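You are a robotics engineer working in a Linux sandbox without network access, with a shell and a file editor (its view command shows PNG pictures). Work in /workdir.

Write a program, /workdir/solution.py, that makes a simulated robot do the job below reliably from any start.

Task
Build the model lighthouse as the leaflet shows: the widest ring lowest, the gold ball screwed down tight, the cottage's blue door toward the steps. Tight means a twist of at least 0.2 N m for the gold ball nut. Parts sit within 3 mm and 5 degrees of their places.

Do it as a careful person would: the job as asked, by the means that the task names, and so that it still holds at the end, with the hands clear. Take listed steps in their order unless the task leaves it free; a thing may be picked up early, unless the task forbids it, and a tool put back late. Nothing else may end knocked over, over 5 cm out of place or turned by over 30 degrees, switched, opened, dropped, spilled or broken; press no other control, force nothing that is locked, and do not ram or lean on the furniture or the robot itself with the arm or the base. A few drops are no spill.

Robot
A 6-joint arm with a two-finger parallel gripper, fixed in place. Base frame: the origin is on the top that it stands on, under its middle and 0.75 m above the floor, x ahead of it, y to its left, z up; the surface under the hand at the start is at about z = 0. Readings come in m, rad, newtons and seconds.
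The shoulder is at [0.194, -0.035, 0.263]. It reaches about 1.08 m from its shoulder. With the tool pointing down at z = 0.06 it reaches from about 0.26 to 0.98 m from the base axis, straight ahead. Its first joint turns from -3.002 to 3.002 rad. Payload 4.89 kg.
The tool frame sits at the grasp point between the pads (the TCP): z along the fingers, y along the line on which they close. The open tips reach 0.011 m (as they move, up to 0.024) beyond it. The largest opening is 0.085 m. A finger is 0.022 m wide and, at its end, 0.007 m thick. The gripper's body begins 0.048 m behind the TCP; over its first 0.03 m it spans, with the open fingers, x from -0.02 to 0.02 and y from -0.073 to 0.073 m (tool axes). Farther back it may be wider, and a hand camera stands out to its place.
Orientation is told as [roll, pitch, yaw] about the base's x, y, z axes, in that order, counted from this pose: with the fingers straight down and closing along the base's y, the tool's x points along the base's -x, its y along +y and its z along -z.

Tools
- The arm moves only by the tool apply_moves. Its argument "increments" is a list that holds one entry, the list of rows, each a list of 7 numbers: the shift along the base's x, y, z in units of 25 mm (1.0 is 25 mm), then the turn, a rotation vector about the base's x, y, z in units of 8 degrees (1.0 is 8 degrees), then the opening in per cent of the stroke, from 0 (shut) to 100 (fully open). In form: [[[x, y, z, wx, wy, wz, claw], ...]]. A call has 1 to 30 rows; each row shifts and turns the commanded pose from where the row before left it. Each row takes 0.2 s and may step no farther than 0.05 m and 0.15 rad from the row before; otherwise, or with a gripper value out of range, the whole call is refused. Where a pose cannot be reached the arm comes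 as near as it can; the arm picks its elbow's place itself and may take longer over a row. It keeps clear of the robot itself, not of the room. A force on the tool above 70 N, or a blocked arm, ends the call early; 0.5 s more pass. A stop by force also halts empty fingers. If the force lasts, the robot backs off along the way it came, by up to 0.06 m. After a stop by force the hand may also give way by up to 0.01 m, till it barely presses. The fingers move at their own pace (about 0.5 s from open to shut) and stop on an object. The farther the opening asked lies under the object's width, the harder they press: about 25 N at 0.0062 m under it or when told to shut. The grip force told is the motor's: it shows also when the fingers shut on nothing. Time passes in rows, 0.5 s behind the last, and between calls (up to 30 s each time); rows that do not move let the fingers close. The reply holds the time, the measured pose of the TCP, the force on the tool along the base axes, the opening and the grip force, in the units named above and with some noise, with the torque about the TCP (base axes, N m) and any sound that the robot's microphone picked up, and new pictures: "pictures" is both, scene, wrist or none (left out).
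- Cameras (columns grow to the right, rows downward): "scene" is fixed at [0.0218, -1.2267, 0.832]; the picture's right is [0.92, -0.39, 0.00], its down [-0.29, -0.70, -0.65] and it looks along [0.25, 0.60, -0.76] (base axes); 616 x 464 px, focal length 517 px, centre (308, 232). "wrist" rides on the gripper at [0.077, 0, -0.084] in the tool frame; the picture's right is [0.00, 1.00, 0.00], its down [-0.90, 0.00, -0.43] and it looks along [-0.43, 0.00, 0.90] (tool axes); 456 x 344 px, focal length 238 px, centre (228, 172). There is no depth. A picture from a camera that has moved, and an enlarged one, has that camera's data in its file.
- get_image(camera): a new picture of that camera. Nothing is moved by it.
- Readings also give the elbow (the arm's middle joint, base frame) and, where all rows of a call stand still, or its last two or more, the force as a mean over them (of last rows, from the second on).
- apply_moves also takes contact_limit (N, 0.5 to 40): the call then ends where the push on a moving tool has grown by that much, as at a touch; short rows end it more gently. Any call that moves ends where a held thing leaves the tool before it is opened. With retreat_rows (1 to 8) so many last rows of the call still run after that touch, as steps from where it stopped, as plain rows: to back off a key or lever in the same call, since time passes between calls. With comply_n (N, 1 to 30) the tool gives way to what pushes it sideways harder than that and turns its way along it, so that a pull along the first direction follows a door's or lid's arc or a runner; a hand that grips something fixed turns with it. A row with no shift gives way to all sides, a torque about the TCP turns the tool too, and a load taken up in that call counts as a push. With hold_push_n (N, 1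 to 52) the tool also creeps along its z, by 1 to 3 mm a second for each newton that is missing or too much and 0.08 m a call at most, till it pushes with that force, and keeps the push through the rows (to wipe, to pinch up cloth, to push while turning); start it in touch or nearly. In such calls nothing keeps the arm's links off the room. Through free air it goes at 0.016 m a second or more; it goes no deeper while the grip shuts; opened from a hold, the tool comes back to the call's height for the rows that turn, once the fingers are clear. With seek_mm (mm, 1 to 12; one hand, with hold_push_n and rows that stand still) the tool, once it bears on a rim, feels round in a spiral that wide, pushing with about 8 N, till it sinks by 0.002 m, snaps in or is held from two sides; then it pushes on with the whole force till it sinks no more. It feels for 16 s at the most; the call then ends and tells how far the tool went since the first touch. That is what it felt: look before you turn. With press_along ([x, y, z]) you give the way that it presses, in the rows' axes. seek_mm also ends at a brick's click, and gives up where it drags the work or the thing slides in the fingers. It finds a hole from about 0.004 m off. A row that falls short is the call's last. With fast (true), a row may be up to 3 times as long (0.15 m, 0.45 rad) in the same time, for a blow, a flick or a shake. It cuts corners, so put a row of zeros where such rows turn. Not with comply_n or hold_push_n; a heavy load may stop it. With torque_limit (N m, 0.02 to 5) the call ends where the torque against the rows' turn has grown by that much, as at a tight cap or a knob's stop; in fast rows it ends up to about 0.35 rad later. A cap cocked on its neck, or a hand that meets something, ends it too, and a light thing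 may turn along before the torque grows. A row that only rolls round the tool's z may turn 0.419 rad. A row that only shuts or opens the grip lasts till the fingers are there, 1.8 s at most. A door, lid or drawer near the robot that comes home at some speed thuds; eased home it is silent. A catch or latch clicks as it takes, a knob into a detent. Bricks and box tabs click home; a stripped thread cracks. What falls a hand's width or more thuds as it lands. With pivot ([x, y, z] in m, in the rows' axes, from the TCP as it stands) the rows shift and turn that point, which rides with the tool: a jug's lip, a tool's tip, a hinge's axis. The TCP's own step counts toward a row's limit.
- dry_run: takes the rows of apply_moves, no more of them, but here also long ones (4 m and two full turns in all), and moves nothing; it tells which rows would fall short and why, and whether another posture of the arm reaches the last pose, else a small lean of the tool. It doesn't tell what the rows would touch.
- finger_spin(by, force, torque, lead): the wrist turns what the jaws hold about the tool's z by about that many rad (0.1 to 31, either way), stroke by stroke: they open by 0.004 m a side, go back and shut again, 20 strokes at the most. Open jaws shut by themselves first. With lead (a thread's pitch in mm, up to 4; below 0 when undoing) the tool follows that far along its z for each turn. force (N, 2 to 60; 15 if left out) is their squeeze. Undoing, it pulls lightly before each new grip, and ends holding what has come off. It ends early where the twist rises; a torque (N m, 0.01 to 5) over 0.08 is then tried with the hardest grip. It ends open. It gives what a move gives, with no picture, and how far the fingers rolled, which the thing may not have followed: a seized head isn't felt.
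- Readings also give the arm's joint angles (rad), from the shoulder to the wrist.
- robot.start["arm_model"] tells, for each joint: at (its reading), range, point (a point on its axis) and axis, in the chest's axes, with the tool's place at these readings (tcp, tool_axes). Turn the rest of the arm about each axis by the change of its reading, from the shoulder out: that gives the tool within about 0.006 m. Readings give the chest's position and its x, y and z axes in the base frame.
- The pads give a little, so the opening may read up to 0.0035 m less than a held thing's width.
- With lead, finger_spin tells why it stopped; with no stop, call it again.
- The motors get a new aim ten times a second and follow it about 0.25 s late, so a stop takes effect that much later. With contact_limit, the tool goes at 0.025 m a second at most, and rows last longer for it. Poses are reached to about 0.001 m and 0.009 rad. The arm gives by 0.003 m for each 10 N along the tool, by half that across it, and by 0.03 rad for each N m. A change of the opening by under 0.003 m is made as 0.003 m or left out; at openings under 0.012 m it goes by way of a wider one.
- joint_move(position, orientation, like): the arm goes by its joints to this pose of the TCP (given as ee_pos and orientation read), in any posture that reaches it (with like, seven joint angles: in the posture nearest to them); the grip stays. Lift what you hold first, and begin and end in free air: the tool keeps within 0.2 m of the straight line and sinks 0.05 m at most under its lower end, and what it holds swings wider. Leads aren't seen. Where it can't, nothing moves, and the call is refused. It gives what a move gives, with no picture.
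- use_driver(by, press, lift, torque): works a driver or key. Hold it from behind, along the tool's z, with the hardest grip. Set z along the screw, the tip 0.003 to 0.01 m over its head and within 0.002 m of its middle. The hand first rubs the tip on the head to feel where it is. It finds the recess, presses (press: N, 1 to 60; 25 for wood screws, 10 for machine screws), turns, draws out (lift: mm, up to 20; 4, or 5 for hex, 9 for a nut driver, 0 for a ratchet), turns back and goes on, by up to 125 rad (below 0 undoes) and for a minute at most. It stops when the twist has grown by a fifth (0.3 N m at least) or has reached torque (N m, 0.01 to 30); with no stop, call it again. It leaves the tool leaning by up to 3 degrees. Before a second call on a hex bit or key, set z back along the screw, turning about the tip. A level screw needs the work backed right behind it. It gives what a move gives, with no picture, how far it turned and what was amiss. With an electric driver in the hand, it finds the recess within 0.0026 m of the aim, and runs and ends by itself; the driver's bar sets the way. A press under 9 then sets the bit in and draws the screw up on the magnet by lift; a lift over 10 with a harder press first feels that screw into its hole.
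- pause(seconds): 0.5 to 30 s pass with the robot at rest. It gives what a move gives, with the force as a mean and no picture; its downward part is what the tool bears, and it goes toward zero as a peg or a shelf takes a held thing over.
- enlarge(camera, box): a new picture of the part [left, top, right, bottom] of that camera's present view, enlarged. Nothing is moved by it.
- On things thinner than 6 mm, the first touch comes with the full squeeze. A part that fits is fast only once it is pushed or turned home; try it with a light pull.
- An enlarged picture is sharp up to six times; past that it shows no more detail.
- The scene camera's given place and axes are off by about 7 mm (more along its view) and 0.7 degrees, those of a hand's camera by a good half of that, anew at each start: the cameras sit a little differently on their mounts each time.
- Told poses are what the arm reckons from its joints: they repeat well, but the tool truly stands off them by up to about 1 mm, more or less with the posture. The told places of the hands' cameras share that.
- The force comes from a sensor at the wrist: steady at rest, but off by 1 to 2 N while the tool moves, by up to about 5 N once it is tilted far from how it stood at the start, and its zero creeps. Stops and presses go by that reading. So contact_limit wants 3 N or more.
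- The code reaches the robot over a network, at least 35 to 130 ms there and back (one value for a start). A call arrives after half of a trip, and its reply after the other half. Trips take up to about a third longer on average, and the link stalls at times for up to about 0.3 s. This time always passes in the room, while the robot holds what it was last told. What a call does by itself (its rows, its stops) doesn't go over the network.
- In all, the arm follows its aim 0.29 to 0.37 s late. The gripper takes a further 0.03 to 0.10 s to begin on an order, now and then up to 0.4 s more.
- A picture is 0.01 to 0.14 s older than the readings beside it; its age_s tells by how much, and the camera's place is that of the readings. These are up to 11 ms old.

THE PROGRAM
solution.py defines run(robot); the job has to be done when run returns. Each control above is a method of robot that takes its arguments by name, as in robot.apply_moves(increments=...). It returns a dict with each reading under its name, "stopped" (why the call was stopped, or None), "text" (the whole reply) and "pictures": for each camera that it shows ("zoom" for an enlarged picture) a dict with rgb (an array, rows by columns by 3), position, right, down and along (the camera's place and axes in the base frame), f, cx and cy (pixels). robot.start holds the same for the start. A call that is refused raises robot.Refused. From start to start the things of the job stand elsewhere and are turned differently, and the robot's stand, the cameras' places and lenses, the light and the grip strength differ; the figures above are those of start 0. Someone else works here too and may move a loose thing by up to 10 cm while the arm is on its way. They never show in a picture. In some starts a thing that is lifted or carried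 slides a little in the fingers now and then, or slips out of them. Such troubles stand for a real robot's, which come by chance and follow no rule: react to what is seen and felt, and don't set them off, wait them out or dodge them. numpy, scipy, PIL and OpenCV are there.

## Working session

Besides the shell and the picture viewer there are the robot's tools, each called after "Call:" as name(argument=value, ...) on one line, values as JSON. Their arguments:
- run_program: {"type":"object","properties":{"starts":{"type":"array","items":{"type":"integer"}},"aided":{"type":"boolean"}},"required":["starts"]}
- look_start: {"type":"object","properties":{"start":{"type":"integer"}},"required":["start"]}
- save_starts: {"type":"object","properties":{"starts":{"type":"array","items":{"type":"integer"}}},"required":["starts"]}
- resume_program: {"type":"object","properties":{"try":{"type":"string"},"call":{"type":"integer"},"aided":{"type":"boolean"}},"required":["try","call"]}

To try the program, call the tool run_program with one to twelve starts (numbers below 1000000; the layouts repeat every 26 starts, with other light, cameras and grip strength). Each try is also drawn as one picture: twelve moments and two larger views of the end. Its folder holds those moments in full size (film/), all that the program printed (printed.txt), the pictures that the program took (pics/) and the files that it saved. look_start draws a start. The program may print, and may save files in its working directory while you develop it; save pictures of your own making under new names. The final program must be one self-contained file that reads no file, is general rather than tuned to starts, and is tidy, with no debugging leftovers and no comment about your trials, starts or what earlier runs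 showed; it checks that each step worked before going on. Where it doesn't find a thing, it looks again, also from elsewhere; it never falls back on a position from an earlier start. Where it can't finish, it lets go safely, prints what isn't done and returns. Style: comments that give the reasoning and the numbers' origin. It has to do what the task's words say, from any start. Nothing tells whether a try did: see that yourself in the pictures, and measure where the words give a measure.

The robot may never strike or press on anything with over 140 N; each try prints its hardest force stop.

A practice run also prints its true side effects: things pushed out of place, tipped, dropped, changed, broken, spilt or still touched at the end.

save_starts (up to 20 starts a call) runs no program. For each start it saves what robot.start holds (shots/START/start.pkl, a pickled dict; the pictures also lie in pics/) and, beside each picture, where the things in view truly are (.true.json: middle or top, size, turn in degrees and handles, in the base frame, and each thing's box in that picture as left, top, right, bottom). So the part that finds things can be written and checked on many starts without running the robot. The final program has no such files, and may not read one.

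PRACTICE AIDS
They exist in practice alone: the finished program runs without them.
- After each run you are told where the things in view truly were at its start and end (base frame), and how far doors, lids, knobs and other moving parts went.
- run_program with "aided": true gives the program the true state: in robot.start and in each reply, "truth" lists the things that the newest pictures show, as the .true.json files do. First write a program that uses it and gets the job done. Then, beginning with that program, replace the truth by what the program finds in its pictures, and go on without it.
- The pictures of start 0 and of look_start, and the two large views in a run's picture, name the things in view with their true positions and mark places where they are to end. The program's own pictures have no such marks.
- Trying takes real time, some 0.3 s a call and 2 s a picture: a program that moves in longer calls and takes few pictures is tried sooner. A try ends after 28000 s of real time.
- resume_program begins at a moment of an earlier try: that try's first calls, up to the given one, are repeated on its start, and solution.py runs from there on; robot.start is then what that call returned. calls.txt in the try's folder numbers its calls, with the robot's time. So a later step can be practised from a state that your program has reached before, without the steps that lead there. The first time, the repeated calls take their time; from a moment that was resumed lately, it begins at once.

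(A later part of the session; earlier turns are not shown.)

```bash
cd /workdir && cat src/c_models.py src/d_view.py
```

```text
# ----------------------------------------------------------------------------
# The hand and the kit. Sizes are in mm, measured from close pictures; a part's
# origin is the middle of its underside.
# ----------------------------------------------------------------------------

STROKE = 0.085
CAMERA_AT = np.array([0.077, 0.0, -0.084])
CAMERA_AXES = np.array([[0, 1, 0], unit([-0.90, 0, -0.43]), unit([-0.43, 0, 0.90])]).T
DOWNWARD = np.diag([-1.0, 1.0, -1.0])       # the tool's axes at orientation [0, 0, 0]
PAD_HALF_WIDTH, PAD_LENGTH = 11 * MM, 37.5 * MM


def fingertip(opening):
    """How far the tips reach beyond the TCP: they swing on 57 mm links, 11.5 mm out when open."""
    return np.sqrt(0.057 ** 2 - (opening / 2 - 5.2 * MM) ** 2) - 31.6 * MM


def pointing(azimuth, lean=0.0):
    """The tool's axes with its camera looking toward `azimuth`. Leaning lowers the camera."""
    return turn(azimuth * UP) @ turn(-lean * EY) @ DOWNWARD


class Hand:
    """The gripper and its camera at one opening, in the tool's frame."""

    def __init__(self, opening):
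        y, tip = opening / 2 / MM, fingertip(opening) / MM
        fingers, body = [], []
        for s in (-1, 1):
            pad = (s * y, s * (y + 6.5))
            fingers += [box((-11, 11), pad, (tip - 37.5, tip - 2.5)) + box((-8.5, 8.5), pad, (tip,)),
                        box((-7.5, 7.5), (s * y, s * (y + 13)), (tip - 40, tip - 6))]
            body += [box((-19.5, 19.5), (s * (y + 3), s * (y + 19)), (tip - 37,))
                     + box((-13.5, 13.5), (s * (y + 31),), (tip - 45, tip - 57))
                     + box((-19.5, 19.5), (s * 12, s * 68), (-72, -90))]
        body += [box((-20, 20), (-22, 22), (-48,)) + box((-30, 30), (-41, 41), (-82, -98)),
                 [r * level(a) + z * UP for a in np.arange(12) * np.pi / 6 for r, z in ((39, -92), (46, -200))],
                 box((-54, -31), (-17, 17), (-119, -81)),
                 [(x, s, z) for s in (-13, 13) for x, z in ((69, -90), (87, -81), (97, -104), (76, -114))],
                 [(x, s, z) for s in (-7, 7) for x, z in ((35, -112), (70, -98), (76, -112), (37, -126))]]
        blocks = [Block(corners) for corners in fingers + body]
        self.hulls = [block.hull() for block in blocks]
        # Points 5 mm apart cannot straddle the 8 mm rod. The body keeps 3 mm more room than the fingers.
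        skins = [block.skin(5 * MM) for block in blocks]
        points = np.vstack(skins)
        spare = np.repeat([0] * len(fingers) + [3 * MM] * len(body), [len(skin) for skin in skins])
        keep = np.unique(np.round(points / (5 * MM)), axis=0, return_index=True)[1]
        keep = keep[np.min([hull.distance(points[keep]) for hull in self.hulls], axis=0) > -MM]
        corners = np.vstack([block.corners for block in blocks])
        corner_spare = np.repeat([0] * len(fingers) + [3 * MM] * len(body), [len(b.corners) for b in blocks])
        self.fine = np.c_[np.vstack([points[keep], corners]), np.r_[spare[keep], corner_spare]]
        # For a quick first sifting: the corners, and the middle plane that the rod would cross.
        middle = keep[(np.abs(points[keep, 1]) < 2.5 * MM) & (points[keep, 2] > -0.125)]
        self.rough = np.c_[np.vstack([points[middle], corners]), np.r_[spare[middle], corner_spare]]


@functools.lru_cache(None)
def _hand(millimetres):
    return Hand(millimetres * MM)


def hand(opening):
    return _hand(int(round(min(opening, STROKE) / MM)))


class Grip:
    """Where the tool stands in a part's frame, the part's width there, and how poor the hold is."""

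    def __init__(self, tool, width, flaw):
        self.tool, self.width, self.flaw = tool, width, flaw


def side_grips(width, band, azimuths=(0,), leans=(0, 15, 25, 35, 42, 50, 65, 90, 115, 135)):
    """Grips across a part, whose sides can be held between the two heights of `band` (mm).

    The pads meet the part along an upright line; the more of it they cover (up to 14 mm), and
    the nearer it runs to their middle, the firmer the hold."""
    low, high = np.array(band) * MM
    line = np.linspace(low, high, 40)
    wanted = min(14 * MM, high - low)
    tip, grips = fingertip(width * MM), []
    for lean in np.unique(np.r_[leans, np.negative(leans)]) * DEG:
        rot = pointing(0, lean)
        for across, height in itertools.product((0, -5 * MM, 5 * MM), np.arange(low - 6 * MM, high + 4 * MM, 2 * MM)):
            tool = pose(rot, height * UP - rot @ [across, 0, tip - 9 * MM * np.sin(lean) ** 2])
            x, _, z = apply(inverse(tool), line[:, None] * UP).T
            covered = (high - low) * np.mean((np.abs(x) < PAD_HALF_WIDTH - MM) & (z < tip - 0.5 * MM))
            if covered > 0.5 * wanted:
                flaw = 3 * max(1 - covered / wanted, 0) + 60 * abs(across) + 0.5 * abs(lean)
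                grips += [Grip(pose(turn(a * DEG * UP)) @ tool, width * MM, flaw) for a in azimuths]
    return grips


def end_grips(height):
    """The grip by both ends, which only serves to move a lying part out of a corner."""
    rot = np.c_[EY, UP, EX]
    return [Grip(pose(rot, height * MM / 2 * UP - (fingertip(height * MM) - 6 * MM) * EX), height * MM, 3.0)]


class Kind:
    """One piece of the kit.

    seat: where it belongs in the rock's frame (mm). alike: turns that leave it as it was.
    rests: the directions (own frame) that can point down when it lies on the table, upright first."""

    def __init__(self, name, shape, colour, seat=(0, 0, 0), grips=(), alike=None, rests=(-UP,)):
        self.name, self.shape, self.colour = name, shape, colour
        self.seat = pose(None, np.array(seat) * MM)
        self.grips = sorted(grips, key=lambda grip: grip.flaw)
        self.alike = np.array(ALL_ROUND if alike is None else alike)
        self.round = len(self.alike) >= len(ALL_ROUND)
        self.rests = unit(rests)
        self.height = self.shape.outer[:, 2].max()

    def resting(self, rot, spot, floor=0.0):
        """The pose, turned so, with its middle over the spot and its lowest point on the floor."""
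        at = np.r_[spot[:2], 0] - rot @ self.shape.middle
        at[2] = floor - (self.shape.outer @ rot[2]).min()
        return pose(rot, at)

    def __str__(self):
        return self.name


ALL_ROUND = [pose(turn(a * UP)) for a in np.arange(24) * 15 * DEG]
HALF_ROUND = ALL_ROUND[::12]
BORE = 4.5
ROCK_TOP, ROD_TOP, RING_HEIGHT = 24, 223, 26
DECK = ROCK_TOP + 5 * RING_HEIGHT           # where the gallery stands
PLINTH_AT = (95, -0.6)


def ring_kind(k, name, colour):
    """The tower tapers by 2.3 mm in radius from ring to ring."""
    foot, top = 30.05 - 2.3 * k, 27.45 - 2.3 * k
    shape = Shape(Lathe([(BORE, 0), (foot - 0.7, 0), (foot, 0.8), (top, RING_HEIGHT), (BORE, RING_HEIGHT)]))
    return Kind(name, shape, colour, (0, 0, ROCK_TOP + k * RING_HEIGHT), side_grips(2 * foot - 1, (2, 25)),
                rests=[-UP, (1, 0, 0.1), UP])


def cottage_shape():
    walls = [box((-26, 26), (15, 19), (0, 30)), box((-26, 26), (-19, -15), (0, 30)),
             box((22, 26), (-19, 19), (0, 30)), box((-26, -22), (-19, 19), (0, 30))]
    edges = [side for x, y in ((26, 19), (22, 15)) for z in (0, 30)
             for side in loop([(x, y, z), (-x, y, z), (-x, -y, z), (x, -y, z)])]
    edges += [((x, y, 0), (x, y, 30)) for x in (-26, 26) for y in (-19, 19)]
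    return Shape(*[Block(wall, shown=lambda a, b: False) for wall in walls], Lines(edges))


def glass_shape():
    band = Lathe([(16, 29), (18.9, 29), (18.9, 32), (16, 32)], opaque=False)
    return Shape(Lathe([(16, 0), (18.9, 0), (18.9, 32), (16, 32)], opaque=False), band)


RINGS = [ring_kind(k, name + " ring", name.split()[1]) for k, name in enumerate(
    ["widest white", "wide red", "middle white", "narrow red", "narrowest white"])]
COTTAGE = Kind("cottage", cottage_shape(), "white", (*PLINTH_AT, ROCK_TOP),
               side_grips(38, (2, 29), (0, 180)) + side_grips(52, (2, 29), (90, 270)),
               ALL_ROUND[:1], [-UP, EY, -EY, EX, -EX, UP])
COTTAGE_ROOF = Kind("cottage roof",
                    Shape(Block(box((-29, 29), (-22, 22), (6, 11)) + box((-29, 29), (0,), (25,))),
                          Block(box((-4, 4), (-4, 4), (20, 33))), Block(box((-21, 21), (-14, 14), (0, 6.5)))),
                    "brick", (*PLINTH_AT, ROCK_TOP + 24),
                    side_grips(58, (7, 20), (90,)) + side_grips(44, (6, 11), leans=(0, 15, 25)),
                    HALF_ROUND, [-UP, EX, (0, 0.77, 0.63)])
GALLERY = Kind("gallery",
               Shape(Lathe([(BORE, 0), (27.5, 0), (28.5, 1.2), (28.5, 4.1), (15.2, 4.1), (13.65, 8), (BORE, 8)]),
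                     Lathe([(26.7, 13.8), (28.5, 13.8), (28.5, 15.2), (26.7, 15.2)])),
               "dark", (0, 0, DECK), side_grips(57, (2, 15)), rests=[-UP, EX, UP])
LENS = Kind("lens", Shape(Lathe([(BORE, 0), (9.4, 0), (10.2, 2), (10.2, 22), (9.4, 24), (BORE, 24)], step=1.2 * MM)),
            "yellow", (0, 0, DECK + 8), side_grips(20.4, (2, 23)) + end_grips(24),
            ALL_ROUND + [pose(turn(np.pi * EY), 24 * MM * UP) @ s for s in ALL_ROUND], [-UP, EX])
GLASS = Kind("lantern glass", glass_shape(), "glass", (0, 0, DECK + 4), side_grips(37.8, (2, 31)), rests=[-UP, EX, UP])
ROUND_ROOF = Kind("round roof", Shape(Lathe([(BORE, 0), (23.3, 0), (24, 0.8), (24, 7.8), (9.35, 21), (BORE, 21)])),
                  "red", (0, 0, DECK + 36), side_grips(48, (2, 7.5)), rests=[-UP, (0.67, 0, 0.74), UP])
NUT = Kind("gold ball nut",
           Shape(Lathe([(0, 12), (4, 12), (4, 0), (9, 0), (9, 2.7), (11.2, 3.5), (13, 7.9), (13, 14.5),
                        (11.3, 18.2), (7.7, 21.1), (0, 23)], crease=45 * DEG, step=1.2 * MM)),
           "gold", (0, 0, DECK + 57), side_grips(26, (7, 15.5)) + end_grips(23),
           rests=[(np.sin(a), 0, -np.cos(a)) for a in np.array([0, 60, 87, 116, 148]) * DEG])

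# The leaflet's steps 2 to 13; step 1 is the rock, which stands ready.
PARTS = [COTTAGE, COTTAGE_ROOF, *RINGS, GALLERY, LENS, GLASS, ROUND_ROOF, NUT]

# The rock's origin is under its rod, with x toward the plinth and the steps on the -y side.
ROCK_BODY = Block([(x, y, ROCK_TOP) for x, y in [
    (-52, 7.5), (-13, 46.3), (20, 49), (88, 42.8), (138.8, 12.5), (143.8, -11.3), (117.8, -53.8), (60.6, -78),
    (32.5, -80.6), (-32, -58.4), (-51, -14.4)]] + [(x, y, 0) for x, y in [
        (-66, 4), (-64, -17), (-41, -62), (34, -89), (100, -66), (131, -56), (154.5, -7), (147, 19), (92, 50),
        (24, 56.6), (-15, 53.5), (-27, 49)]], step=5 * MM)
PLINTH = Block([(PLINTH_AT[0] + x, PLINTH_AT[1] + y, z) for x, y, z in
                box((-20.85, 20.85), (-13.75, 13.75), (31.5,)) + box((-21.9, 21.9), (-14.8, 14.8), (ROCK_TOP,))],
               step=1.5 * MM, shown=lambda a, b: abs(a[2] - b[2]) < 0.1)
STEPS = Block(box((82.7, 106.7), (-80.4, -60), (23.7,)) + box((82.7, 106.7), (-93, -60), (0, 8)),
              shown=lambda a, b: False)
TOP_STEP = Lines(loop([(82.7, -70, 23.7), (82.7, -80.4, 23.7), (106.7, -80.4, 23.7), (106.7, -61, 23.7)])[:3])


def rod_from(height):
    """The rod above that height: M8, with a chamfered end 6 mm across."""
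    return Lathe([(0, height), (4, height), (4, ROD_TOP - 2.7), (3.03, ROD_TOP), (0, ROD_TOP)],
                 crease=60 * DEG, step=1.5 * MM if height > DECK else 4 * MM, floor=False)


ROCK = Kind("rock", Shape(ROCK_BODY, PLINTH, STEPS, TOP_STEP, rod_from(ROCK_TOP), grain=6 * MM), "grey",
            alike=ALL_ROUND[:1])
ROCK_MARKS = Shape(PLINTH, TOP_STEP, rod_from(ROCK_TOP), grain=6 * MM)     # its crisp features
ROD_END = Shape(rod_from(ROD_TOP - 25))
ROCK_HULLS = [ROCK_BODY.hull(), PLINTH.hull(), STEPS.hull(), Shape(rod_from(ROCK_TOP)).hull]

BOARD_TOP = 8 * MM
BOARD = Kind("board", Shape(Block(box((-130, 130), (-90, 90), (0, 8)), 6 * MM, lambda a, b: min(a[2], b[2]) > 7),
                            grain=20 * MM), "board", alike=HALF_ROUND)
# The leaflet's origin is the middle of its lower edge; it leans away along x.
LEAFLET_BODY = Block([(x, y, z) for y in (-210, 210) for x, z in ((0, 0), (0, 3), (191, 266), (195, 266), (195, 0))],
                     8 * MM, lambda a, b: all(p[0] < 192 and p[2] > 1 for p in (a, b)))
LEAFLET = Kind("leaflet", Shape(LEAFLET_BODY, grain=40 * MM), "print", alike=ALL_ROUND[:1])


# ----------------------------------------------------------------------------
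# Pictures, and fitting a shape's edges to them
# ----------------------------------------------------------------------------

class Mount:
    """How a camera truly sits: a shift and a turn (its own axes) from where it is told to be."""

    def __init__(self):
        self.error = np.zeros(6)

    def pose(self):
        return pose(turn(self.error[3:]), self.error[:3])


class View:
    """A picture with its camera. `screens` are the hulls of things that may block the view."""

    def __init__(self, picture, mount, screens=()):
        self.picture, self.mount, self.screens = picture, mount, list(screens)
        self.rgb = np.asarray(picture["rgb"], np.float32)
        self.f = picture["f"]
        self.centre = np.array([picture["cx"], picture["cy"]]) - 0.5    # pixel k spans k to k + 1
        self.size = np.array(self.rgb.shape[1::-1])
        left, _, right = np.linalg.svd(np.c_[picture["right"], picture["down"], picture["along"]])
        self.told = pose(left @ right, picture["position"])
        self._blurred = {}

    @property
    def eye(self):
        return self.told @ self.mount.pose()

    def project(self, points):
        local = apply(inverse(self.eye), points)
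        return self.centre + self.f * local[..., :2] / np.maximum(local[..., 2:], 1e-3)

    def frames(self, pixels, margin=0):
        return ((pixels >= margin) & (pixels <= self.size - 1 - margin)).all(-1)

    def ray(self, pixels):
        flat = (np.asarray(pixels, float) - self.centre) / self.f
        return np.concatenate([flat, np.ones_like(flat[..., :1])], -1) @ self.eye[:3, :3].T

    def on_level(self, pixels, height):
        """Where the rays through these pixels meet a level plane."""
        ray, eye = self.ray(pixels), self.eye[:3, 3]
        return eye + ray * ((height - eye[2]) / np.minimum(ray[..., 2:], -1e-3))

    def scale(self, point):
        """Pixels to the metre at that point."""
        return self.f / max(apply(inverse(self.eye), point)[2], 0.02)

    def blurred(self, sigma):
        sigma = round(2 * sigma) / 2
        if sigma not in self._blurred:
            self._blurred[sigma] = cv2.GaussianBlur(self.rgb, (0, 0), sigma)
        return self._blurred[sigma]

    def colours(self, pixels, sigma=1.0):
        flat = np.asarray(pixels, np.float32).reshape(-1, pixels.shape[-2], 2)
        out = cv2.remap(self.blurred(sigma), flat, None, cv2.INTER_LINEAR, borderMode=cv2.BORDER_REPLICATE)
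        return out.reshape(pixels.shape[:-1] + (3,))

    def blocked(self, points):
        out = np.zeros(len(points), bool)
        for hull in self.screens:
            out |= hull.cuts(points, self.eye[:3, 3])
        return out


class Trace:
    """A shape's edge points in one view, each with the picture's edges that lie near it."""

    CHOICES = 3

    def __init__(self, view, shape, where, reach):
        self.view = view
        local, tangent = shape.edges(apply(inverse(where), view.eye[:3, 3]))
        self.expected = len(local)
        points = apply(where, local)
        pixels = view.project(points)
        along = view.project(points + 0.1 * MM * tangent @ where[:3, :3].T) - pixels
        self.scale = view.f / np.maximum(apply(inverse(view.eye), points)[:, 2], 0.02)
        # An edge seen end-on has no direction in the picture.
        keep = view.frames(pixels, 3) & (np.linalg.norm(along, axis=1) > 0.02 * MM * self.scale)
        keep[keep] = ~view.blocked(points[keep])
        self.local, self.pixels, self.scale = local[keep], pixels[keep], self.scale[keep]
        along = unit(along[keep])
        self.normal = np.c_[-along[:, 1], along[:, 0]]
        self.offset = self.strength = np.zeros((0, self.CHOICES))
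        if len(self.local):
            self._search(along, reach * np.median(self.scale) + 2.5)

    def _search(self, along, reach_px):
        stride = max(1.0, reach_px / 24)
        count = int(reach_px / stride) + 2
        steps = np.arange(-count, count + 1) * stride
        line = self.pixels[:, None] + steps[:, None] * self.normal[:, None]
        rows = [self.view.colours(line + k * stride * along[:, None], stride) for k in (-1.5, 0, 1.5)]
        mean = sum(rows) / 3
        across = np.linalg.norm(mean[:, 2:] - mean[:, :-2], axis=2) / 2
        # A true edge changes across its line, not along it: this drops edges that merely cross.
        lengthwise = np.linalg.norm(rows[2] - rows[0], axis=2)[:, 1:-1] / 3
        before, here, after = across[:, :-2], across[:, 1:-1], across[:, 2:]
        peak = (here >= before) & (here > after) & self.view.frames(line[:, 2:-2], 1)
        strength = np.where(peak, np.maximum(here - 2 * lengthwise[:, 1:-1], 0), 0)
        offset = steps[2:-2] + stride * 0.5 * (before - after) / np.minimum(before - 2 * here + after, -1e-6)
        best = np.argsort(-strength, axis=1)[:, :self.CHOICES]
        self.offset = np.take_along_axis(offset, best, 1)
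        # Grain and wood figure stay under about 2 grey levels a pixel; from 8 on an edge is plain.
        self.strength = np.clip((np.take_along_axis(strength, best, 1) - 1.5) / 6, 0, 1)

    def misfit(self, where, slack):
        """Each point's distance (m) from its likeliest edge, and how far that match is trusted."""
        moved = ((self.view.project(apply(where, self.local)) - self.pixels) * self.normal).sum(1)
        off = (moved[:, None] - self.offset) / self.scale[:, None]
        trust = self.strength * np.exp(-0.5 * off ** 2 / (slack ** 2 + (0.6 / self.scale[:, None]) ** 2))
        best = trust.argmax(1)[:, None]
        return np.take_along_axis(off, best, 1)[:, 0], np.take_along_axis(trust, best, 1)[:, 0]

    def slopes(self, where):
        """How the misfits change with the thing's pose and with the camera's mount."""
        points, eye = apply(where, self.local), self.view.eye
        seen = apply(inverse(eye), points)
        push = np.c_[self.normal, -(self.normal * seen[:, :2]).sum(1) / seen[:, 2]]
        world = push @ eye[:3, :3].T
        return np.c_[world, np.cross(points - where[:3, 3], world)], -np.c_[push, np.cross(seen, push)]


class Fit:
    """A pose with its evidence: `score` is the share of the edge points that lie on an edge,
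    `seen` the share of them that the pictures hold at all."""

    def __init__(self, where, score, seen, shifts):
        self.pose, self.score, self.seen, self.shifts = where, score, seen, shifts

    @property
    def latest(self):
        """The pose as the arm reckons it in the posture of the last view."""
        return shifted(self.pose, self.shifts[-1])


FREE = np.array([0.02, 0.02, 0.02, 0.5, 0.5, 0.5])      # how far a pose may stray from its guess
FLAT = np.array([0.02, 0.02, 5e-4, 1e-4, 1e-4, 0.5])    # ... when the thing is known to lie level


def fit(shape, guess, views, reach, spread=FREE, finest=0.15 * MM, mount=None):
    """Pull the shape's edges onto the pictures' edges, from up to `reach` away.

    The arm's told pose is off by some tenths of a millimetre, differently for each view, so
    every view after the first may shift by that much. With `mount`, the camera's seat is
    solved for too (the task gives about 4 mm and 0.4 degrees for it)."""
    where, shifts = guess.copy(), np.zeros((len(views), 3))
    sigma = np.r_[spread, [4 * MM] * 3, [0.4 * DEG] * 3,
                  np.repeat([0.3 * MM if len(views) > 1 else 1e-6], 3 * len(views))]
    slack, last = reach / 2, 0
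    while last < 2:
        last += slack <= finest
        traces = [Trace(view, shape, shifted(where, shift), 2.5 * slack) for view, shift in zip(views, shifts)]
        for _ in range(3):
            state = np.r_[step_between(guess, where), mount.error if mount else np.zeros(6), shifts.ravel()]
            normal, pull = np.diag(sigma ** -2.0), state / sigma ** 2
            if shape.round:     # its turn about its own axis cannot be seen, so it is held
                normal[3:6, 3:6] += 1e10 * np.outer(where[:3, 2], where[:3, 2])
            for k, trace in enumerate(traces):
                if len(trace.local) < 8:
                    continue
                off, trust = trace.misfit(shifted(where, shifts[k]), slack)
                by_pose, by_mount = trace.slopes(shifted(where, shifts[k]))
                rows = np.zeros((len(off), len(sigma)))
                rows[:, :6], rows[:, 12 + 3 * k:15 + 3 * k] = by_pose, by_pose[:, :3]
                if mount:
                    rows[:, 6:12] = by_mount
                # Neighbouring points err together: a view counts as 60 measurements at the most.
                weight = trust * min(1, 60 / len(off)) / ((slack / 2) ** 2 + (0.3 / trace.scale) ** 2)
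                normal += rows.T @ (rows * weight[:, None])
                pull += rows.T @ (off * weight)
            step = -np.linalg.solve(normal, pull)
            where, shifts = nudged(where, step[:6]), shifts + step[12:].reshape(-1, 3)
            if mount:
                mount.error = mount.error + step[6:12]
        slack = max(slack * 0.6, finest)
    trust = np.concatenate([t.misfit(shifted(where, s), 1.5 * finest)[1] for t, s in zip(traces, shifts)])
    return Fit(where, float(trust.sum() / max(len(trust), 12)),
               len(trust) / max(sum(t.expected for t in traces), 1), shifts)
```

```bash
cd /workdir && cat src/e_arm.py src/f_world.py src/g_plan.py src/h_search.py
```

```text
# ----------------------------------------------------------------------------
# The arm. Link lengths and ranges are those of robot.start["arm_model"].
# ----------------------------------------------------------------------------

SHOULDER = np.array([0.06, 0.0, 0.2628])    # on the first joint's axis
UPPER_ARM, FOREARM, SIDEWAYS, WRIST, TOOL = 0.425, 0.392, 0.134, 0.1, 0.242
# A little inside the joints' ranges, and clear of the stretched elbow and the folded wrist.
JOINT_LOW = np.array([-2.9, -1.6, 0.25, -1.1, 0.45, -2.97])
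JOINT_HIGH = np.array([2.9, 1.9, 2.75, 4.7, 2.7, 2.97])


def joints_for(tools):
    """The six joint angles, elbow up, for one pose or many; NaN where it is out of reach."""
    x, z = tools[..., :3, 0], tools[..., :3, 2]
    centre = tools[..., :3, 3] - TOOL * z - SHOULDER
    with np.errstate(invalid="ignore"):
        pan = (np.arctan2(centre[..., 1], centre[..., 0])
               - np.arcsin(SIDEWAYS / np.hypot(centre[..., 0], centre[..., 1])))
        out = np.stack([np.cos(pan), np.sin(pan), 0 * pan], -1)
        side = np.cross(UP, out)
        link = unit(np.cross(z, side))
        reach, rise = ((centre - WRIST * link) * out).sum(-1), (centre - WRIST * link)[..., 2]
        elbow = np.arccos((reach ** 2 + rise ** 2 - UPPER_ARM ** 2 - FOREARM ** 2) / (2 * UPPER_ARM * FOREARM))
    lift = np.arctan2(reach, rise) - np.arctan2(FOREARM * np.sin(elbow), UPPER_ARM + FOREARM * np.cos(elbow))
    bend = lift + elbow + wrap(np.pi / 2 - np.arctan2((link * out).sum(-1), link[..., 2]))
    twist = np.arccos(np.clip((z * side).sum(-1), -1, 1))
    roll = np.arctan2((np.cross(-link, x) * z).sum(-1), -(link * x).sum(-1))
    return np.stack([pan, lift, elbow, bend, twist, roll], -1)


def within_range(joints):
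    return ((joints >= JOINT_LOW) & (joints <= JOINT_HIGH)).all(-1)


def skeleton(joints):
    """The tool's pose, and balls (x, y, z, radius) that fill the arm's links."""
    pan, lift, elbow, bend, twist, roll = joints
    out, side = level(pan), level(pan + np.pi / 2)
    upper, fore, link = (np.sin(a) * out + np.cos(a) * UP
                         for a in (lift, lift + elbow, lift + elbow - bend + np.pi / 2))
    z = np.cos(twist) * side + np.sin(twist) * np.cross(side, link)
    x = -np.cos(roll) * link - np.sin(roll) * np.cross(z, link)
    knee = SHOULDER + UPPER_ARM * upper
    end = knee + FOREARM * fore
    centre = end + SIDEWAYS * side + WRIST * link
    links = [(SHOULDER + 0.5 * UPPER_ARM * upper + 0.138 * side, knee + 0.138 * side, 0.065),
             (knee, end, 0.05), (end - 0.02 * side, end + SIDEWAYS * side, 0.048),
             (centre - (WRIST + 0.025) * link, centre, 0.048), (centre - 0.025 * z, centre + 0.05 * z, 0.048)]
    balls = [np.c_[np.linspace(a, b, n), np.full(n, radius)] for a, b, radius in links
             for n in [int(np.linalg.norm(b - a) / 0.03) + 2]]
    return pose(np.c_[x, np.cross(z, x), z], centre + TOOL * z), np.vstack(balls)


def effort(a, b):
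    """How many rows the step between two poses needs: a row may go 0.05 m and 0.15 rad."""
    far, turned = gap(a, b)
    return max(far / 0.045, turned / 0.135)


def joint_path(start, goal):
    """Poses a row apart along which the joints turn evenly, with a gentle start and end."""
    first, last = joints_for(start), joints_for(goal)
    shares = np.linspace(0, 1, 21)
    poses = [skeleton(first + s * (last - first))[0] for s in shares]
    done = np.r_[0, np.cumsum([effort(a, b) for a, b in zip(poses, poses[1:])])] + 1e-9 * shares
    speeds = np.r_[0.5, np.ones(max(int(np.ceil(done[-1])) - 1, 0)), 0.5]
    marks = np.interp(np.cumsum(speeds) / speeds.sum() * done[-1], done, shares)
    return [skeleton(first + s * (last - first))[0] for s in marks]


class Arm:
    """The robot's controls, in terms of tool poses.

    `tool` is the measured pose and `aim` the commanded one, from which rows are counted."""

    def __init__(self, robot):
        self.robot = robot
        self.read(robot.start)
        self.asked_opening = self.opening

    def read(self, reply, aim=None):
        rot = Rotation.from_euler("xyz", reply["orientation"]).as_matrix() @ DOWNWARD
        self.tool, self.opening, self.reply = pose(rot, reply["ee_pos"]), reply["opening"], reply
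        # The arm halts up to 1 mm from its aim, anew each time, and ignores smaller corrections. So the
        # aim is only drawn toward the reading by a part, which takes out what a stop has left of an offset.
        if aim is None or reply["stopped"] or effort(aim, self.tool) > 0.15:
            self.aim = self.tool
        else:
            self.aim = nudged(aim, 0.2 * step_between(aim, self.tool))
        return reply["stopped"]

    def follow(self, poses, rest=1, **options):
        """Go through these poses and stand still for `rest` rows. Returns why it stopped, if it did."""
        poses = poses + poses[-1:] * rest
        claw = float(np.clip(100 * self.asked_opening / STROKE, 0, 100))
        for first in range(0, len(poses), 30):
            some = poses[first:first + 30]
            rows = [(step_between(a, b) / np.repeat([0.025, 8 * DEG], 3)).tolist() + [claw]
                    for a, b in zip([self.aim] + some, some)]
            stopped = self.read(self.robot.apply_moves(increments=[rows], **options), some[-1])
            if stopped or effort(self.tool, some[-1]) > 0.5:
                return stopped or "the pose is out of reach"
        return None

    def line(self, goal, speed=0.1, **options):
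        """A straight move at that speed (m/s); a row lasts 0.2 s."""
        step = step_between(self.aim, goal)
        count = int(max(np.linalg.norm(step[:3]) / (0.2 * speed), effort(self.aim, goal))) + 1
        return self.follow([nudged(self.aim, step * k / count) for k in range(1, count + 1)], **options)

    def open_to(self, opening):
        self.asked_opening = min(opening, STROKE)
        return self.follow([self.aim], rest=0)

    def feel_down(self, width):
        """Press down lightly and feel round in a spiral (mm) until the held part sinks in."""
        self.follow([self.aim] * 5, hold_push_n=6, seek_mm=width, press_along=[0, 0, -1])
        self.aim = self.tool
        return self.reply["stopped"]


# ----------------------------------------------------------------------------
# What stands where, and which poses and ways are clear
# ----------------------------------------------------------------------------

class Mishap(Exception):
    """A step went wrong; it may be tried again after a new look."""


class World:
    AMPLE = 0.03        # clearances are only told up to this

    def __init__(self):
        self.rock = None
        self.loose = {}             # kind -> pose on the table
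        self.built = []             # kinds that sit on the rock
        self.boards = []
        self.leaflet = None
        self.strange = None         # distance from things that are not of the kit
        self.held = None            # (kind, its pose in the tool's frame)

    def seat(self, kind):
        return self.rock @ kind.seat

    def floors(self, spot):
        """The heights at which a thing can lie near the spot."""
        on_rock = self.rock is not None and ROCK_HULLS[0].at(self.rock).distance(np.r_[spot[:2], 0.02]) < 0.01
        return (0.0, BOARD_TOP, ROCK_TOP * MM)[:2 + bool(on_rock)]

    def hulls(self, without=()):
        out = [BOARD.shape.hull.at(where) for where in self.boards if BOARD not in without]
        out += [kind.shape.hull.at(where) for kind, where in self.loose.items() if kind not in without]
        out += [kind.shape.hull.at(self.seat(kind)) for kind in self.built if kind not in without]
        if self.rock is not None and ROCK not in without:
            out += [hull.at(self.rock) for hull in ROCK_HULLS]
        if self.leaflet is not None and LEAFLET not in without:
            out.append(LEAFLET_BODY.hull().at(self.leaflet))
        return out

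    def room_at(self, balls, hulls):
        """The free room round each ball (x, y, z, radius)."""
        points, radius = balls[:, :3], balls[:, 3]
        room = np.minimum(points[:, 2], self.AMPLE + radius)
        if self.strange:
            room = np.minimum(room, self.strange(points))
        for hull in hulls:
            near = ((points - hull.middle) ** 2).sum(1) < (hull.radius + self.AMPLE + radius) ** 2
            if near.any():
                room[near] = np.minimum(room[near], hull.distance(points[near]))
        return room - radius

    def rough_room(self, tools, opening, hulls):
        """An upper bound of the hand's clearance at many poses at once."""
        rough = hand(opening).rough
        points = rough[:, :3] @ tools[:, :3, :3].transpose(0, 2, 1) + tools[:, None, :3, 3]
        balls = np.c_[points.reshape(-1, 3), np.tile(rough[:, 3], len(tools))]
        return self.room_at(balls, hulls).reshape(len(tools), -1).min(1)

    def room(self, tool, opening, hulls, laden=False):
        """The clearance of hand and arm (the arm with 10 mm to spare), and of the load if asked."""
        joints = joints_for(tool)
        if np.isnan(joints).any():
            return -1.0
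        fine = hand(opening).fine
        balls = [np.c_[apply(tool, fine[:, :3]), fine[:, 3]], skeleton(joints)[1] + [0, 0, 0, 10 * MM]]
        if laden and self.held:
            kind, inside = self.held
            balls.append(np.c_[apply(tool @ inside, kind.shape.skin), np.zeros(len(kind.shape.skin))])
        return float(self.room_at(np.vstack(balls), hulls).min())

    @staticmethod
    def raised(tool, height):
        """The pose lifted to that height, and drawn in toward the base if the arm needs it."""
        inward = unit((SHOULDER - tool[:3, 3]) * [1, 1, 0])
        for pull in np.arange(0, 0.3, 0.03):
            out = shifted(tool, max(height - tool[2, 3], 0) * UP + pull * inward)
            if within_range(joints_for(out)):
                return out
        return tool

    def route(self, start, goal, opening):
        """Poses from start to goal that keep 15 mm clear, or less where the two ends do."""
        hulls = self.hulls()
        ends = [(end[:3, 3], self.room(end, opening, hulls, True) - 1.5 * MM) for end in (start, goal)]

        def clear(tool):
            needed = min(15 * MM, *(room + 0.1 * np.linalg.norm(tool[:3, 3] - at) for at, room in ends))
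            return self.room(tool, opening, hulls, True) >= needed

        legs = {}

        def leg(a, b):
            key = a.tobytes() + b.tobytes()
            if key not in legs:
                path = joint_path(a, b) if effort(a, b) > 1e-3 else []
                halves = [skeleton((joints_for(p) + joints_for(q)) / 2)[0] for p, q in zip([a] + path, path)]
                legs[key] = path if all(map(clear, path + halves)) else None
            return legs[key]

        ways = [[]]
        for height in (max(start[2, 3], goal[2, 3]), 0.16, 0.3, 0.38, 0.48):
            up, over = self.raised(start, height), self.raised(goal, height)
            ways += [[up], [over], [up, over]]
        for way in ways:
            stops = [start, *way, goal]
            if all(leg(a, b) is not None for a, b in zip(stops, stops[1:])):
                # A still row at each stop keeps the lagging arm from cutting the corner.
                paths = [leg(a, b) for a, b in zip(stops, stops[1:])]
                return [tool for path in paths for tool in path + path[-1:]]
        return None


# ----------------------------------------------------------------------------
# Choosing a grip that suits both the place where a part lies and where it goes
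# ----------------------------------------------------------------------------

LIFT = 0.045        # over the tallest part (33 mm) and a board
BACK_OFF = 0.05


def discomfort(joints):
    """Prefers a bent elbow, and a wrist that is neither folded nor near the end of its roll."""
    elbow, twist, roll = joints[..., 2], joints[..., 4], np.abs(joints[..., 5])
    return (3 * np.maximum(0.6 - elbow, 0) + 0.3 * np.abs(twist - np.pi / 2)
            + 0.15 * roll + 1.5 * np.maximum(roll - 2.4, 0))


class Stance:
    """A tool pose at which the fingers shut or open, and the opening that there is room for."""

    def __init__(self, cost, tool=None, opening=None):
        self.cost, self.tool, self.opening = cost, tool, opening


def best_stance(world, tools, width, rise, hulls, limit=np.inf, leaving=False):
    """The best of these tool poses, each with the upright way of height `rise` above it."""
    best = Stance(limit)
    tools = tools[tools[:, 2, 2] < 0.1]
    above = tools.copy()
    above[:, 2, 3] += rise
    joints, joints_above = joints_for(tools), joints_for(above)
    usable = within_range(joints) & within_range(joints_above) & (np.abs(joints - joints_above).max(1) < 1.5)
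    tools, costs = tools[usable], np.maximum(discomfort(joints), discomfort(joints_above))[usable]
    if not len(tools) or costs.min() >= limit:
        return best

    def tightness(room):
        """Poses are good to about 1 mm, so less room is refused; up to 4 mm, more is better."""
        return np.where(room < 0.9 * MM, np.inf, 0.12 * np.maximum(4 - room / MM, 0) ** 2)

    least = costs + tightness(world.rough_room(tools, width, hulls))
    for k in np.argsort(least):
        if least[k] >= best.cost:
            break
        way = [shifted(tools[k], h * UP) for h in np.r_[0, np.arange(15 * MM, rise, 0.04), rise]]
        if leaving:
            way.append(shifted(tools[k], -BACK_OFF * tools[k][:3, 2]))
        shut = world.room(tools[k], width, hulls)
        for play, price in ((6 * MM, 0), (2.5 * MM, 0.8)):
            room = shut
            for tool in way:
                if costs[k] + price + tightness(room) < best.cost:
                    room = min(room, world.room(tool, width + 2 * play, hulls))
            if costs[k] + price + tightness(room) < best.cost:
                best = Stance(costs[k] + price + float(tightness(room)), tools[k], width + 2 * play)
    return best


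def plan_move(world, kind, goals, rise, grips):
    """The best (grip, stance for taking) by which the part can go to one of the goals, or None."""
    hulls = world.hulls(without=[kind])
    sources = world.loose[kind] @ kind.alike
    best, lowest = None, 9.0        # dearer than this, a move is too doubtful to try
    for grip in grips:
        if grip.flaw >= lowest:
            break
        # The fingers close nearly level, so that neither has to get under the part.
        takes, puts = (tools[np.abs(tools[:, 2, 1]) < slope] for tools, slope in
                       ((sources @ grip.tool, 0.55), (goals @ grip.tool, 0.1)))
        put = best_stance(world, puts, grip.width, rise, hulls, lowest - grip.flaw, leaving=True)
        if put.tool is not None:
            take = best_stance(world, takes, grip.width, LIFT, hulls, lowest - grip.flaw - put.cost)
            if take.tool is not None:
                best, lowest = (grip, take), grip.flaw + take.cost + put.cost
    return best


def free_spots(world, near):
    """Bare places on the table, in easy reach and 9 cm or more from everything, nearest first."""
    spots = np.array([SHOULDER * [1, 1, 0] + r * level(a) for r in np.arange(0.42, 0.78, 0.04)
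                      for a in np.arange(-np.pi, np.pi, 0.06)])
    room = world.strange(spots) if world.strange else np.full(len(spots), 1.0)
    for hull in world.hulls():
        room = np.minimum(room, hull.distance(spots + 4 * MM * UP))
    cost = np.linalg.norm(spots - near, axis=1) + 4 * np.maximum(0.14 - room, 0)
    return [spots[k] for k in np.argsort(cost) if room[k] > 0.09]


def resting_poses(kind, rest, spot):
    """All the ways in which the part can lie on that side at the spot."""
    spins = ALL_ROUND[:1] if kind.round and abs(rest[2]) > 0.99 else ALL_ROUND[::2]
    return np.array([kind.resting(spin[:3, :3] @ swing(rest, -UP), spot) @ alike
                     for spin in spins for alike in kind.alike])


# ----------------------------------------------------------------------------
# Finding a part's pose from its rough place
# ----------------------------------------------------------------------------

class EdgeMap:
    """How plain an edge is, by place and direction, at a grain of `cell` metres near the point."""

    DIRECTIONS = 8

    def __init__(self, view, point, cell):
        self.view = view
        shrink = min(1.0, 1 / (cell * view.scale(point)))
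        size = np.maximum(np.round(view.size * shrink).astype(int), 8)
        self.shrink = size / view.size
        small = cv2.GaussianBlur(cv2.resize(view.rgb, tuple(size), interpolation=cv2.INTER_AREA), (0, 0), 0.6)
        gx, gy = cv2.Sobel(small, -1, 1, 0, scale=1 / 8), cv2.Sobel(small, -1, 0, 1, scale=1 / 8)
        xx, xy, yy = (gx * gx).sum(2), (gx * gy).sum(2), (gy * gy).sum(2)
        planes = []
        for a in np.arange(self.DIRECTIONS) * np.pi / self.DIRECTIONS:
            c, s = np.cos(a), np.sin(a)
            across = np.sqrt(np.abs(c * c * xx + 2 * c * s * xy + s * s * yy))
            along = np.sqrt(np.abs(s * s * xx - 2 * c * s * xy + c * c * yy))
            strength = np.clip((across - 1.7 * along - 1.5) / 8, 0, 1).astype(np.float32)
            planes.append(np.pad(cv2.GaussianBlur(strength, (0, 0), 0.8), 1))
        self.planes = np.array(planes)

    def scores(self, shape, where, offsets):
        """The sum of the edge strength under the shape's edges for each offset, and their count."""
        view = self.view
        local, tangent = shape.edges(apply(inverse(where), view.eye[:3, 3]), most=90)
        points = apply(where, local)
        seen = view.frames(view.project(points)) & ~view.blocked(points)
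        points, tangent = points[seen], tangent[seen] @ where[:3, :3].T
        pixels, middle = view.project(points), apply(where, shape.middle)
        along = view.project(points + MM * tangent) - pixels
        plane = np.round(np.arctan2(along[:, 0], -along[:, 1]) / np.pi * self.DIRECTIONS).astype(int)
        moved = pixels[:, None] + (view.project(middle + offsets) - view.project(middle))
        cells = np.clip((moved + 0.5) * self.shrink + 1, 0, np.array(self.planes.shape[:0:-1]) - 1).astype(int)
        return self.planes[plane[:, None] % self.DIRECTIONS, cells[..., 1], cells[..., 0]].sum(0), len(points)


def slide(shape, where, maps, span, step, lifts):
    """The best (score, pose) among level shifts of up to `span`, at each of these heights."""
    steps = np.arange(-round(span / step), round(span / step) + 1) * step
    offsets = np.array(box(steps, steps, lifts))
    sums, counts = zip(*[edges.scores(shape, where, offsets) for edges in maps])
    scores = sum(sums) / max(sum(counts), 30)
    return scores.max(), shifted(where, offsets[scores.argmax()])


TIPS = [turn(tilt * level(a)) for tilt, count in ((12 * DEG, 6), (24 * DEG, 10))
        for a in np.arange(count) * 2 * np.pi / count]


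def rough_poses(kind, spot, views, span, rests, floors):
    """Likely (score, pose, lies level) of the part near the spot, the best first.

    It lies on one of its sides, on one of the floors; over a board's edge it tips by up to 30 degrees."""
    maps = [EdgeMap(view, spot, 1.5 * MM) for view in views]
    level_ones = []
    for rest in rests:
        spins = 1 if kind.round and abs(rest[2]) > 0.99 else 24 if kind.round else 36
        for a in np.arange(spins) * 2 * np.pi / spins:
            where = kind.resting(turn(a * UP) @ swing(rest, -UP), spot)
            level_ones.append(slide(kind.shape, where, maps, span, 1.5 * MM, floors))
    level_ones.sort(key=lambda found: -found[0])
    out = [(*found, True) for found in level_ones]
    # Tipped, a part matches its level picture poorly, so the upright pose is always tried.
    upright = [found for found in level_ones if found[1][2, 2] > 0.99]
    for _, where in distinct(kind, level_ones[:1] + upright, 2):
        for tip in TIPS:
            tipped = kind.resting(tip @ where[:3, :3], apply(where, kind.shape.middle))
            out.append((*slide(kind.shape, tipped, maps, 9 * MM, 1.5 * MM, (0, 3 * MM)), False))
    return sorted(out, key=lambda found: -found[0])


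def look_alike(kind, a, b):
    """Whether two poses of a part are near enough for a fit to go from one to the other."""
    middle = kind.shape.middle
    axes = (2,) if kind.round else (0, 2)
    # Turned end for end, the cottage, its roof and the lens have the same edges.
    same = [(a[:3, k] @ b[:3, k]) for k in axes]
    same = [abs(c) if k == 0 or kind in (LENS, COTTAGE) else c for c, k in zip(same, axes)]
    return np.linalg.norm(apply(a, middle) - apply(b, middle)) < 3 * MM and min(same) > np.cos(9 * DEG)


def distinct(kind, candidates, count):
    out = []
    for candidate in candidates:
        if len(out) < count and not any(look_alike(kind, candidate[1], other[1]) for other in out):
            out.append(candidate)
    return out


def levelled(kind, where, floors):
    """The nearest pose in which the part lies flat on one of its sides, or None if it is tipped."""
    down = -where[2, :3]
    if kind.round:
        rests = kind.rests @ turn(heading(down) * UP).T
    else:
        rests = np.vstack([kind.rests @ alike[:3, :3].T for alike in kind.alike])
    rest = rests[np.argmax(rests @ down)]
    if angle(rest, down) > (20 if kind is NUT else 6) * DEG:
        return None
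    rot = swing(where[:3, :3] @ rest, -UP) @ where[:3, :3]
    middle = apply(where, kind.shape.middle)
    return min((kind.resting(rot, middle, floor) for floor in floors),
               key=lambda flat: abs(apply(flat, kind.shape.middle)[2] - middle[2]))


def polish(kind, where, views, reach, floors, finest=0.15 * MM):
    """Fit freely; then take the level pose instead if it explains the pictures about as well."""
    found = fit(kind.shape, where, views, reach, finest=finest)
    flat = levelled(kind, found.pose, floors)
    if flat is not None:
        flat = fit(kind.shape, flat, views, max(1.5 * MM, 3 * finest), FLAT, finest)
        flat.score += 0.04
        found = max(found, flat, key=lambda one: one.score)
    lowest = apply(found.pose, kind.shape.outer)[:, 2].min()
    if not -3 * MM < lowest < max(floors) + 4 * MM:
        found.score *= 0.6
    return found


def find_pose(kind, spot, views, span, floors, rests=None, tries=5, finest=0.15 * MM):
    candidates = rough_poses(kind, spot, views, span, kind.rests if rests is None else rests, floors)
    upright = [candidate for candidate in candidates if candidate[1][2, 2] > 0.99]
    chosen = distinct(kind, upright[:1] + candidates, tries)
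    return max((polish(kind, where, views, 3 * MM, floors, finest) for _, where, _ in chosen),
               key=lambda one: one.score)


def squared_up(kind, where):
    """A round part's pose with its y axis level, so that one of its grips closes level."""
    if not kind.round:
        return where
    z = where[:3, 2]
    y = unit(np.cross(UP, z if abs(z[2]) < 0.9995 else where[:3, 3] - SHOULDER))
    y = unit(y - (y @ z) * z)
    return pose(np.c_[np.cross(y, z), y, z], where[:3, 3])
```

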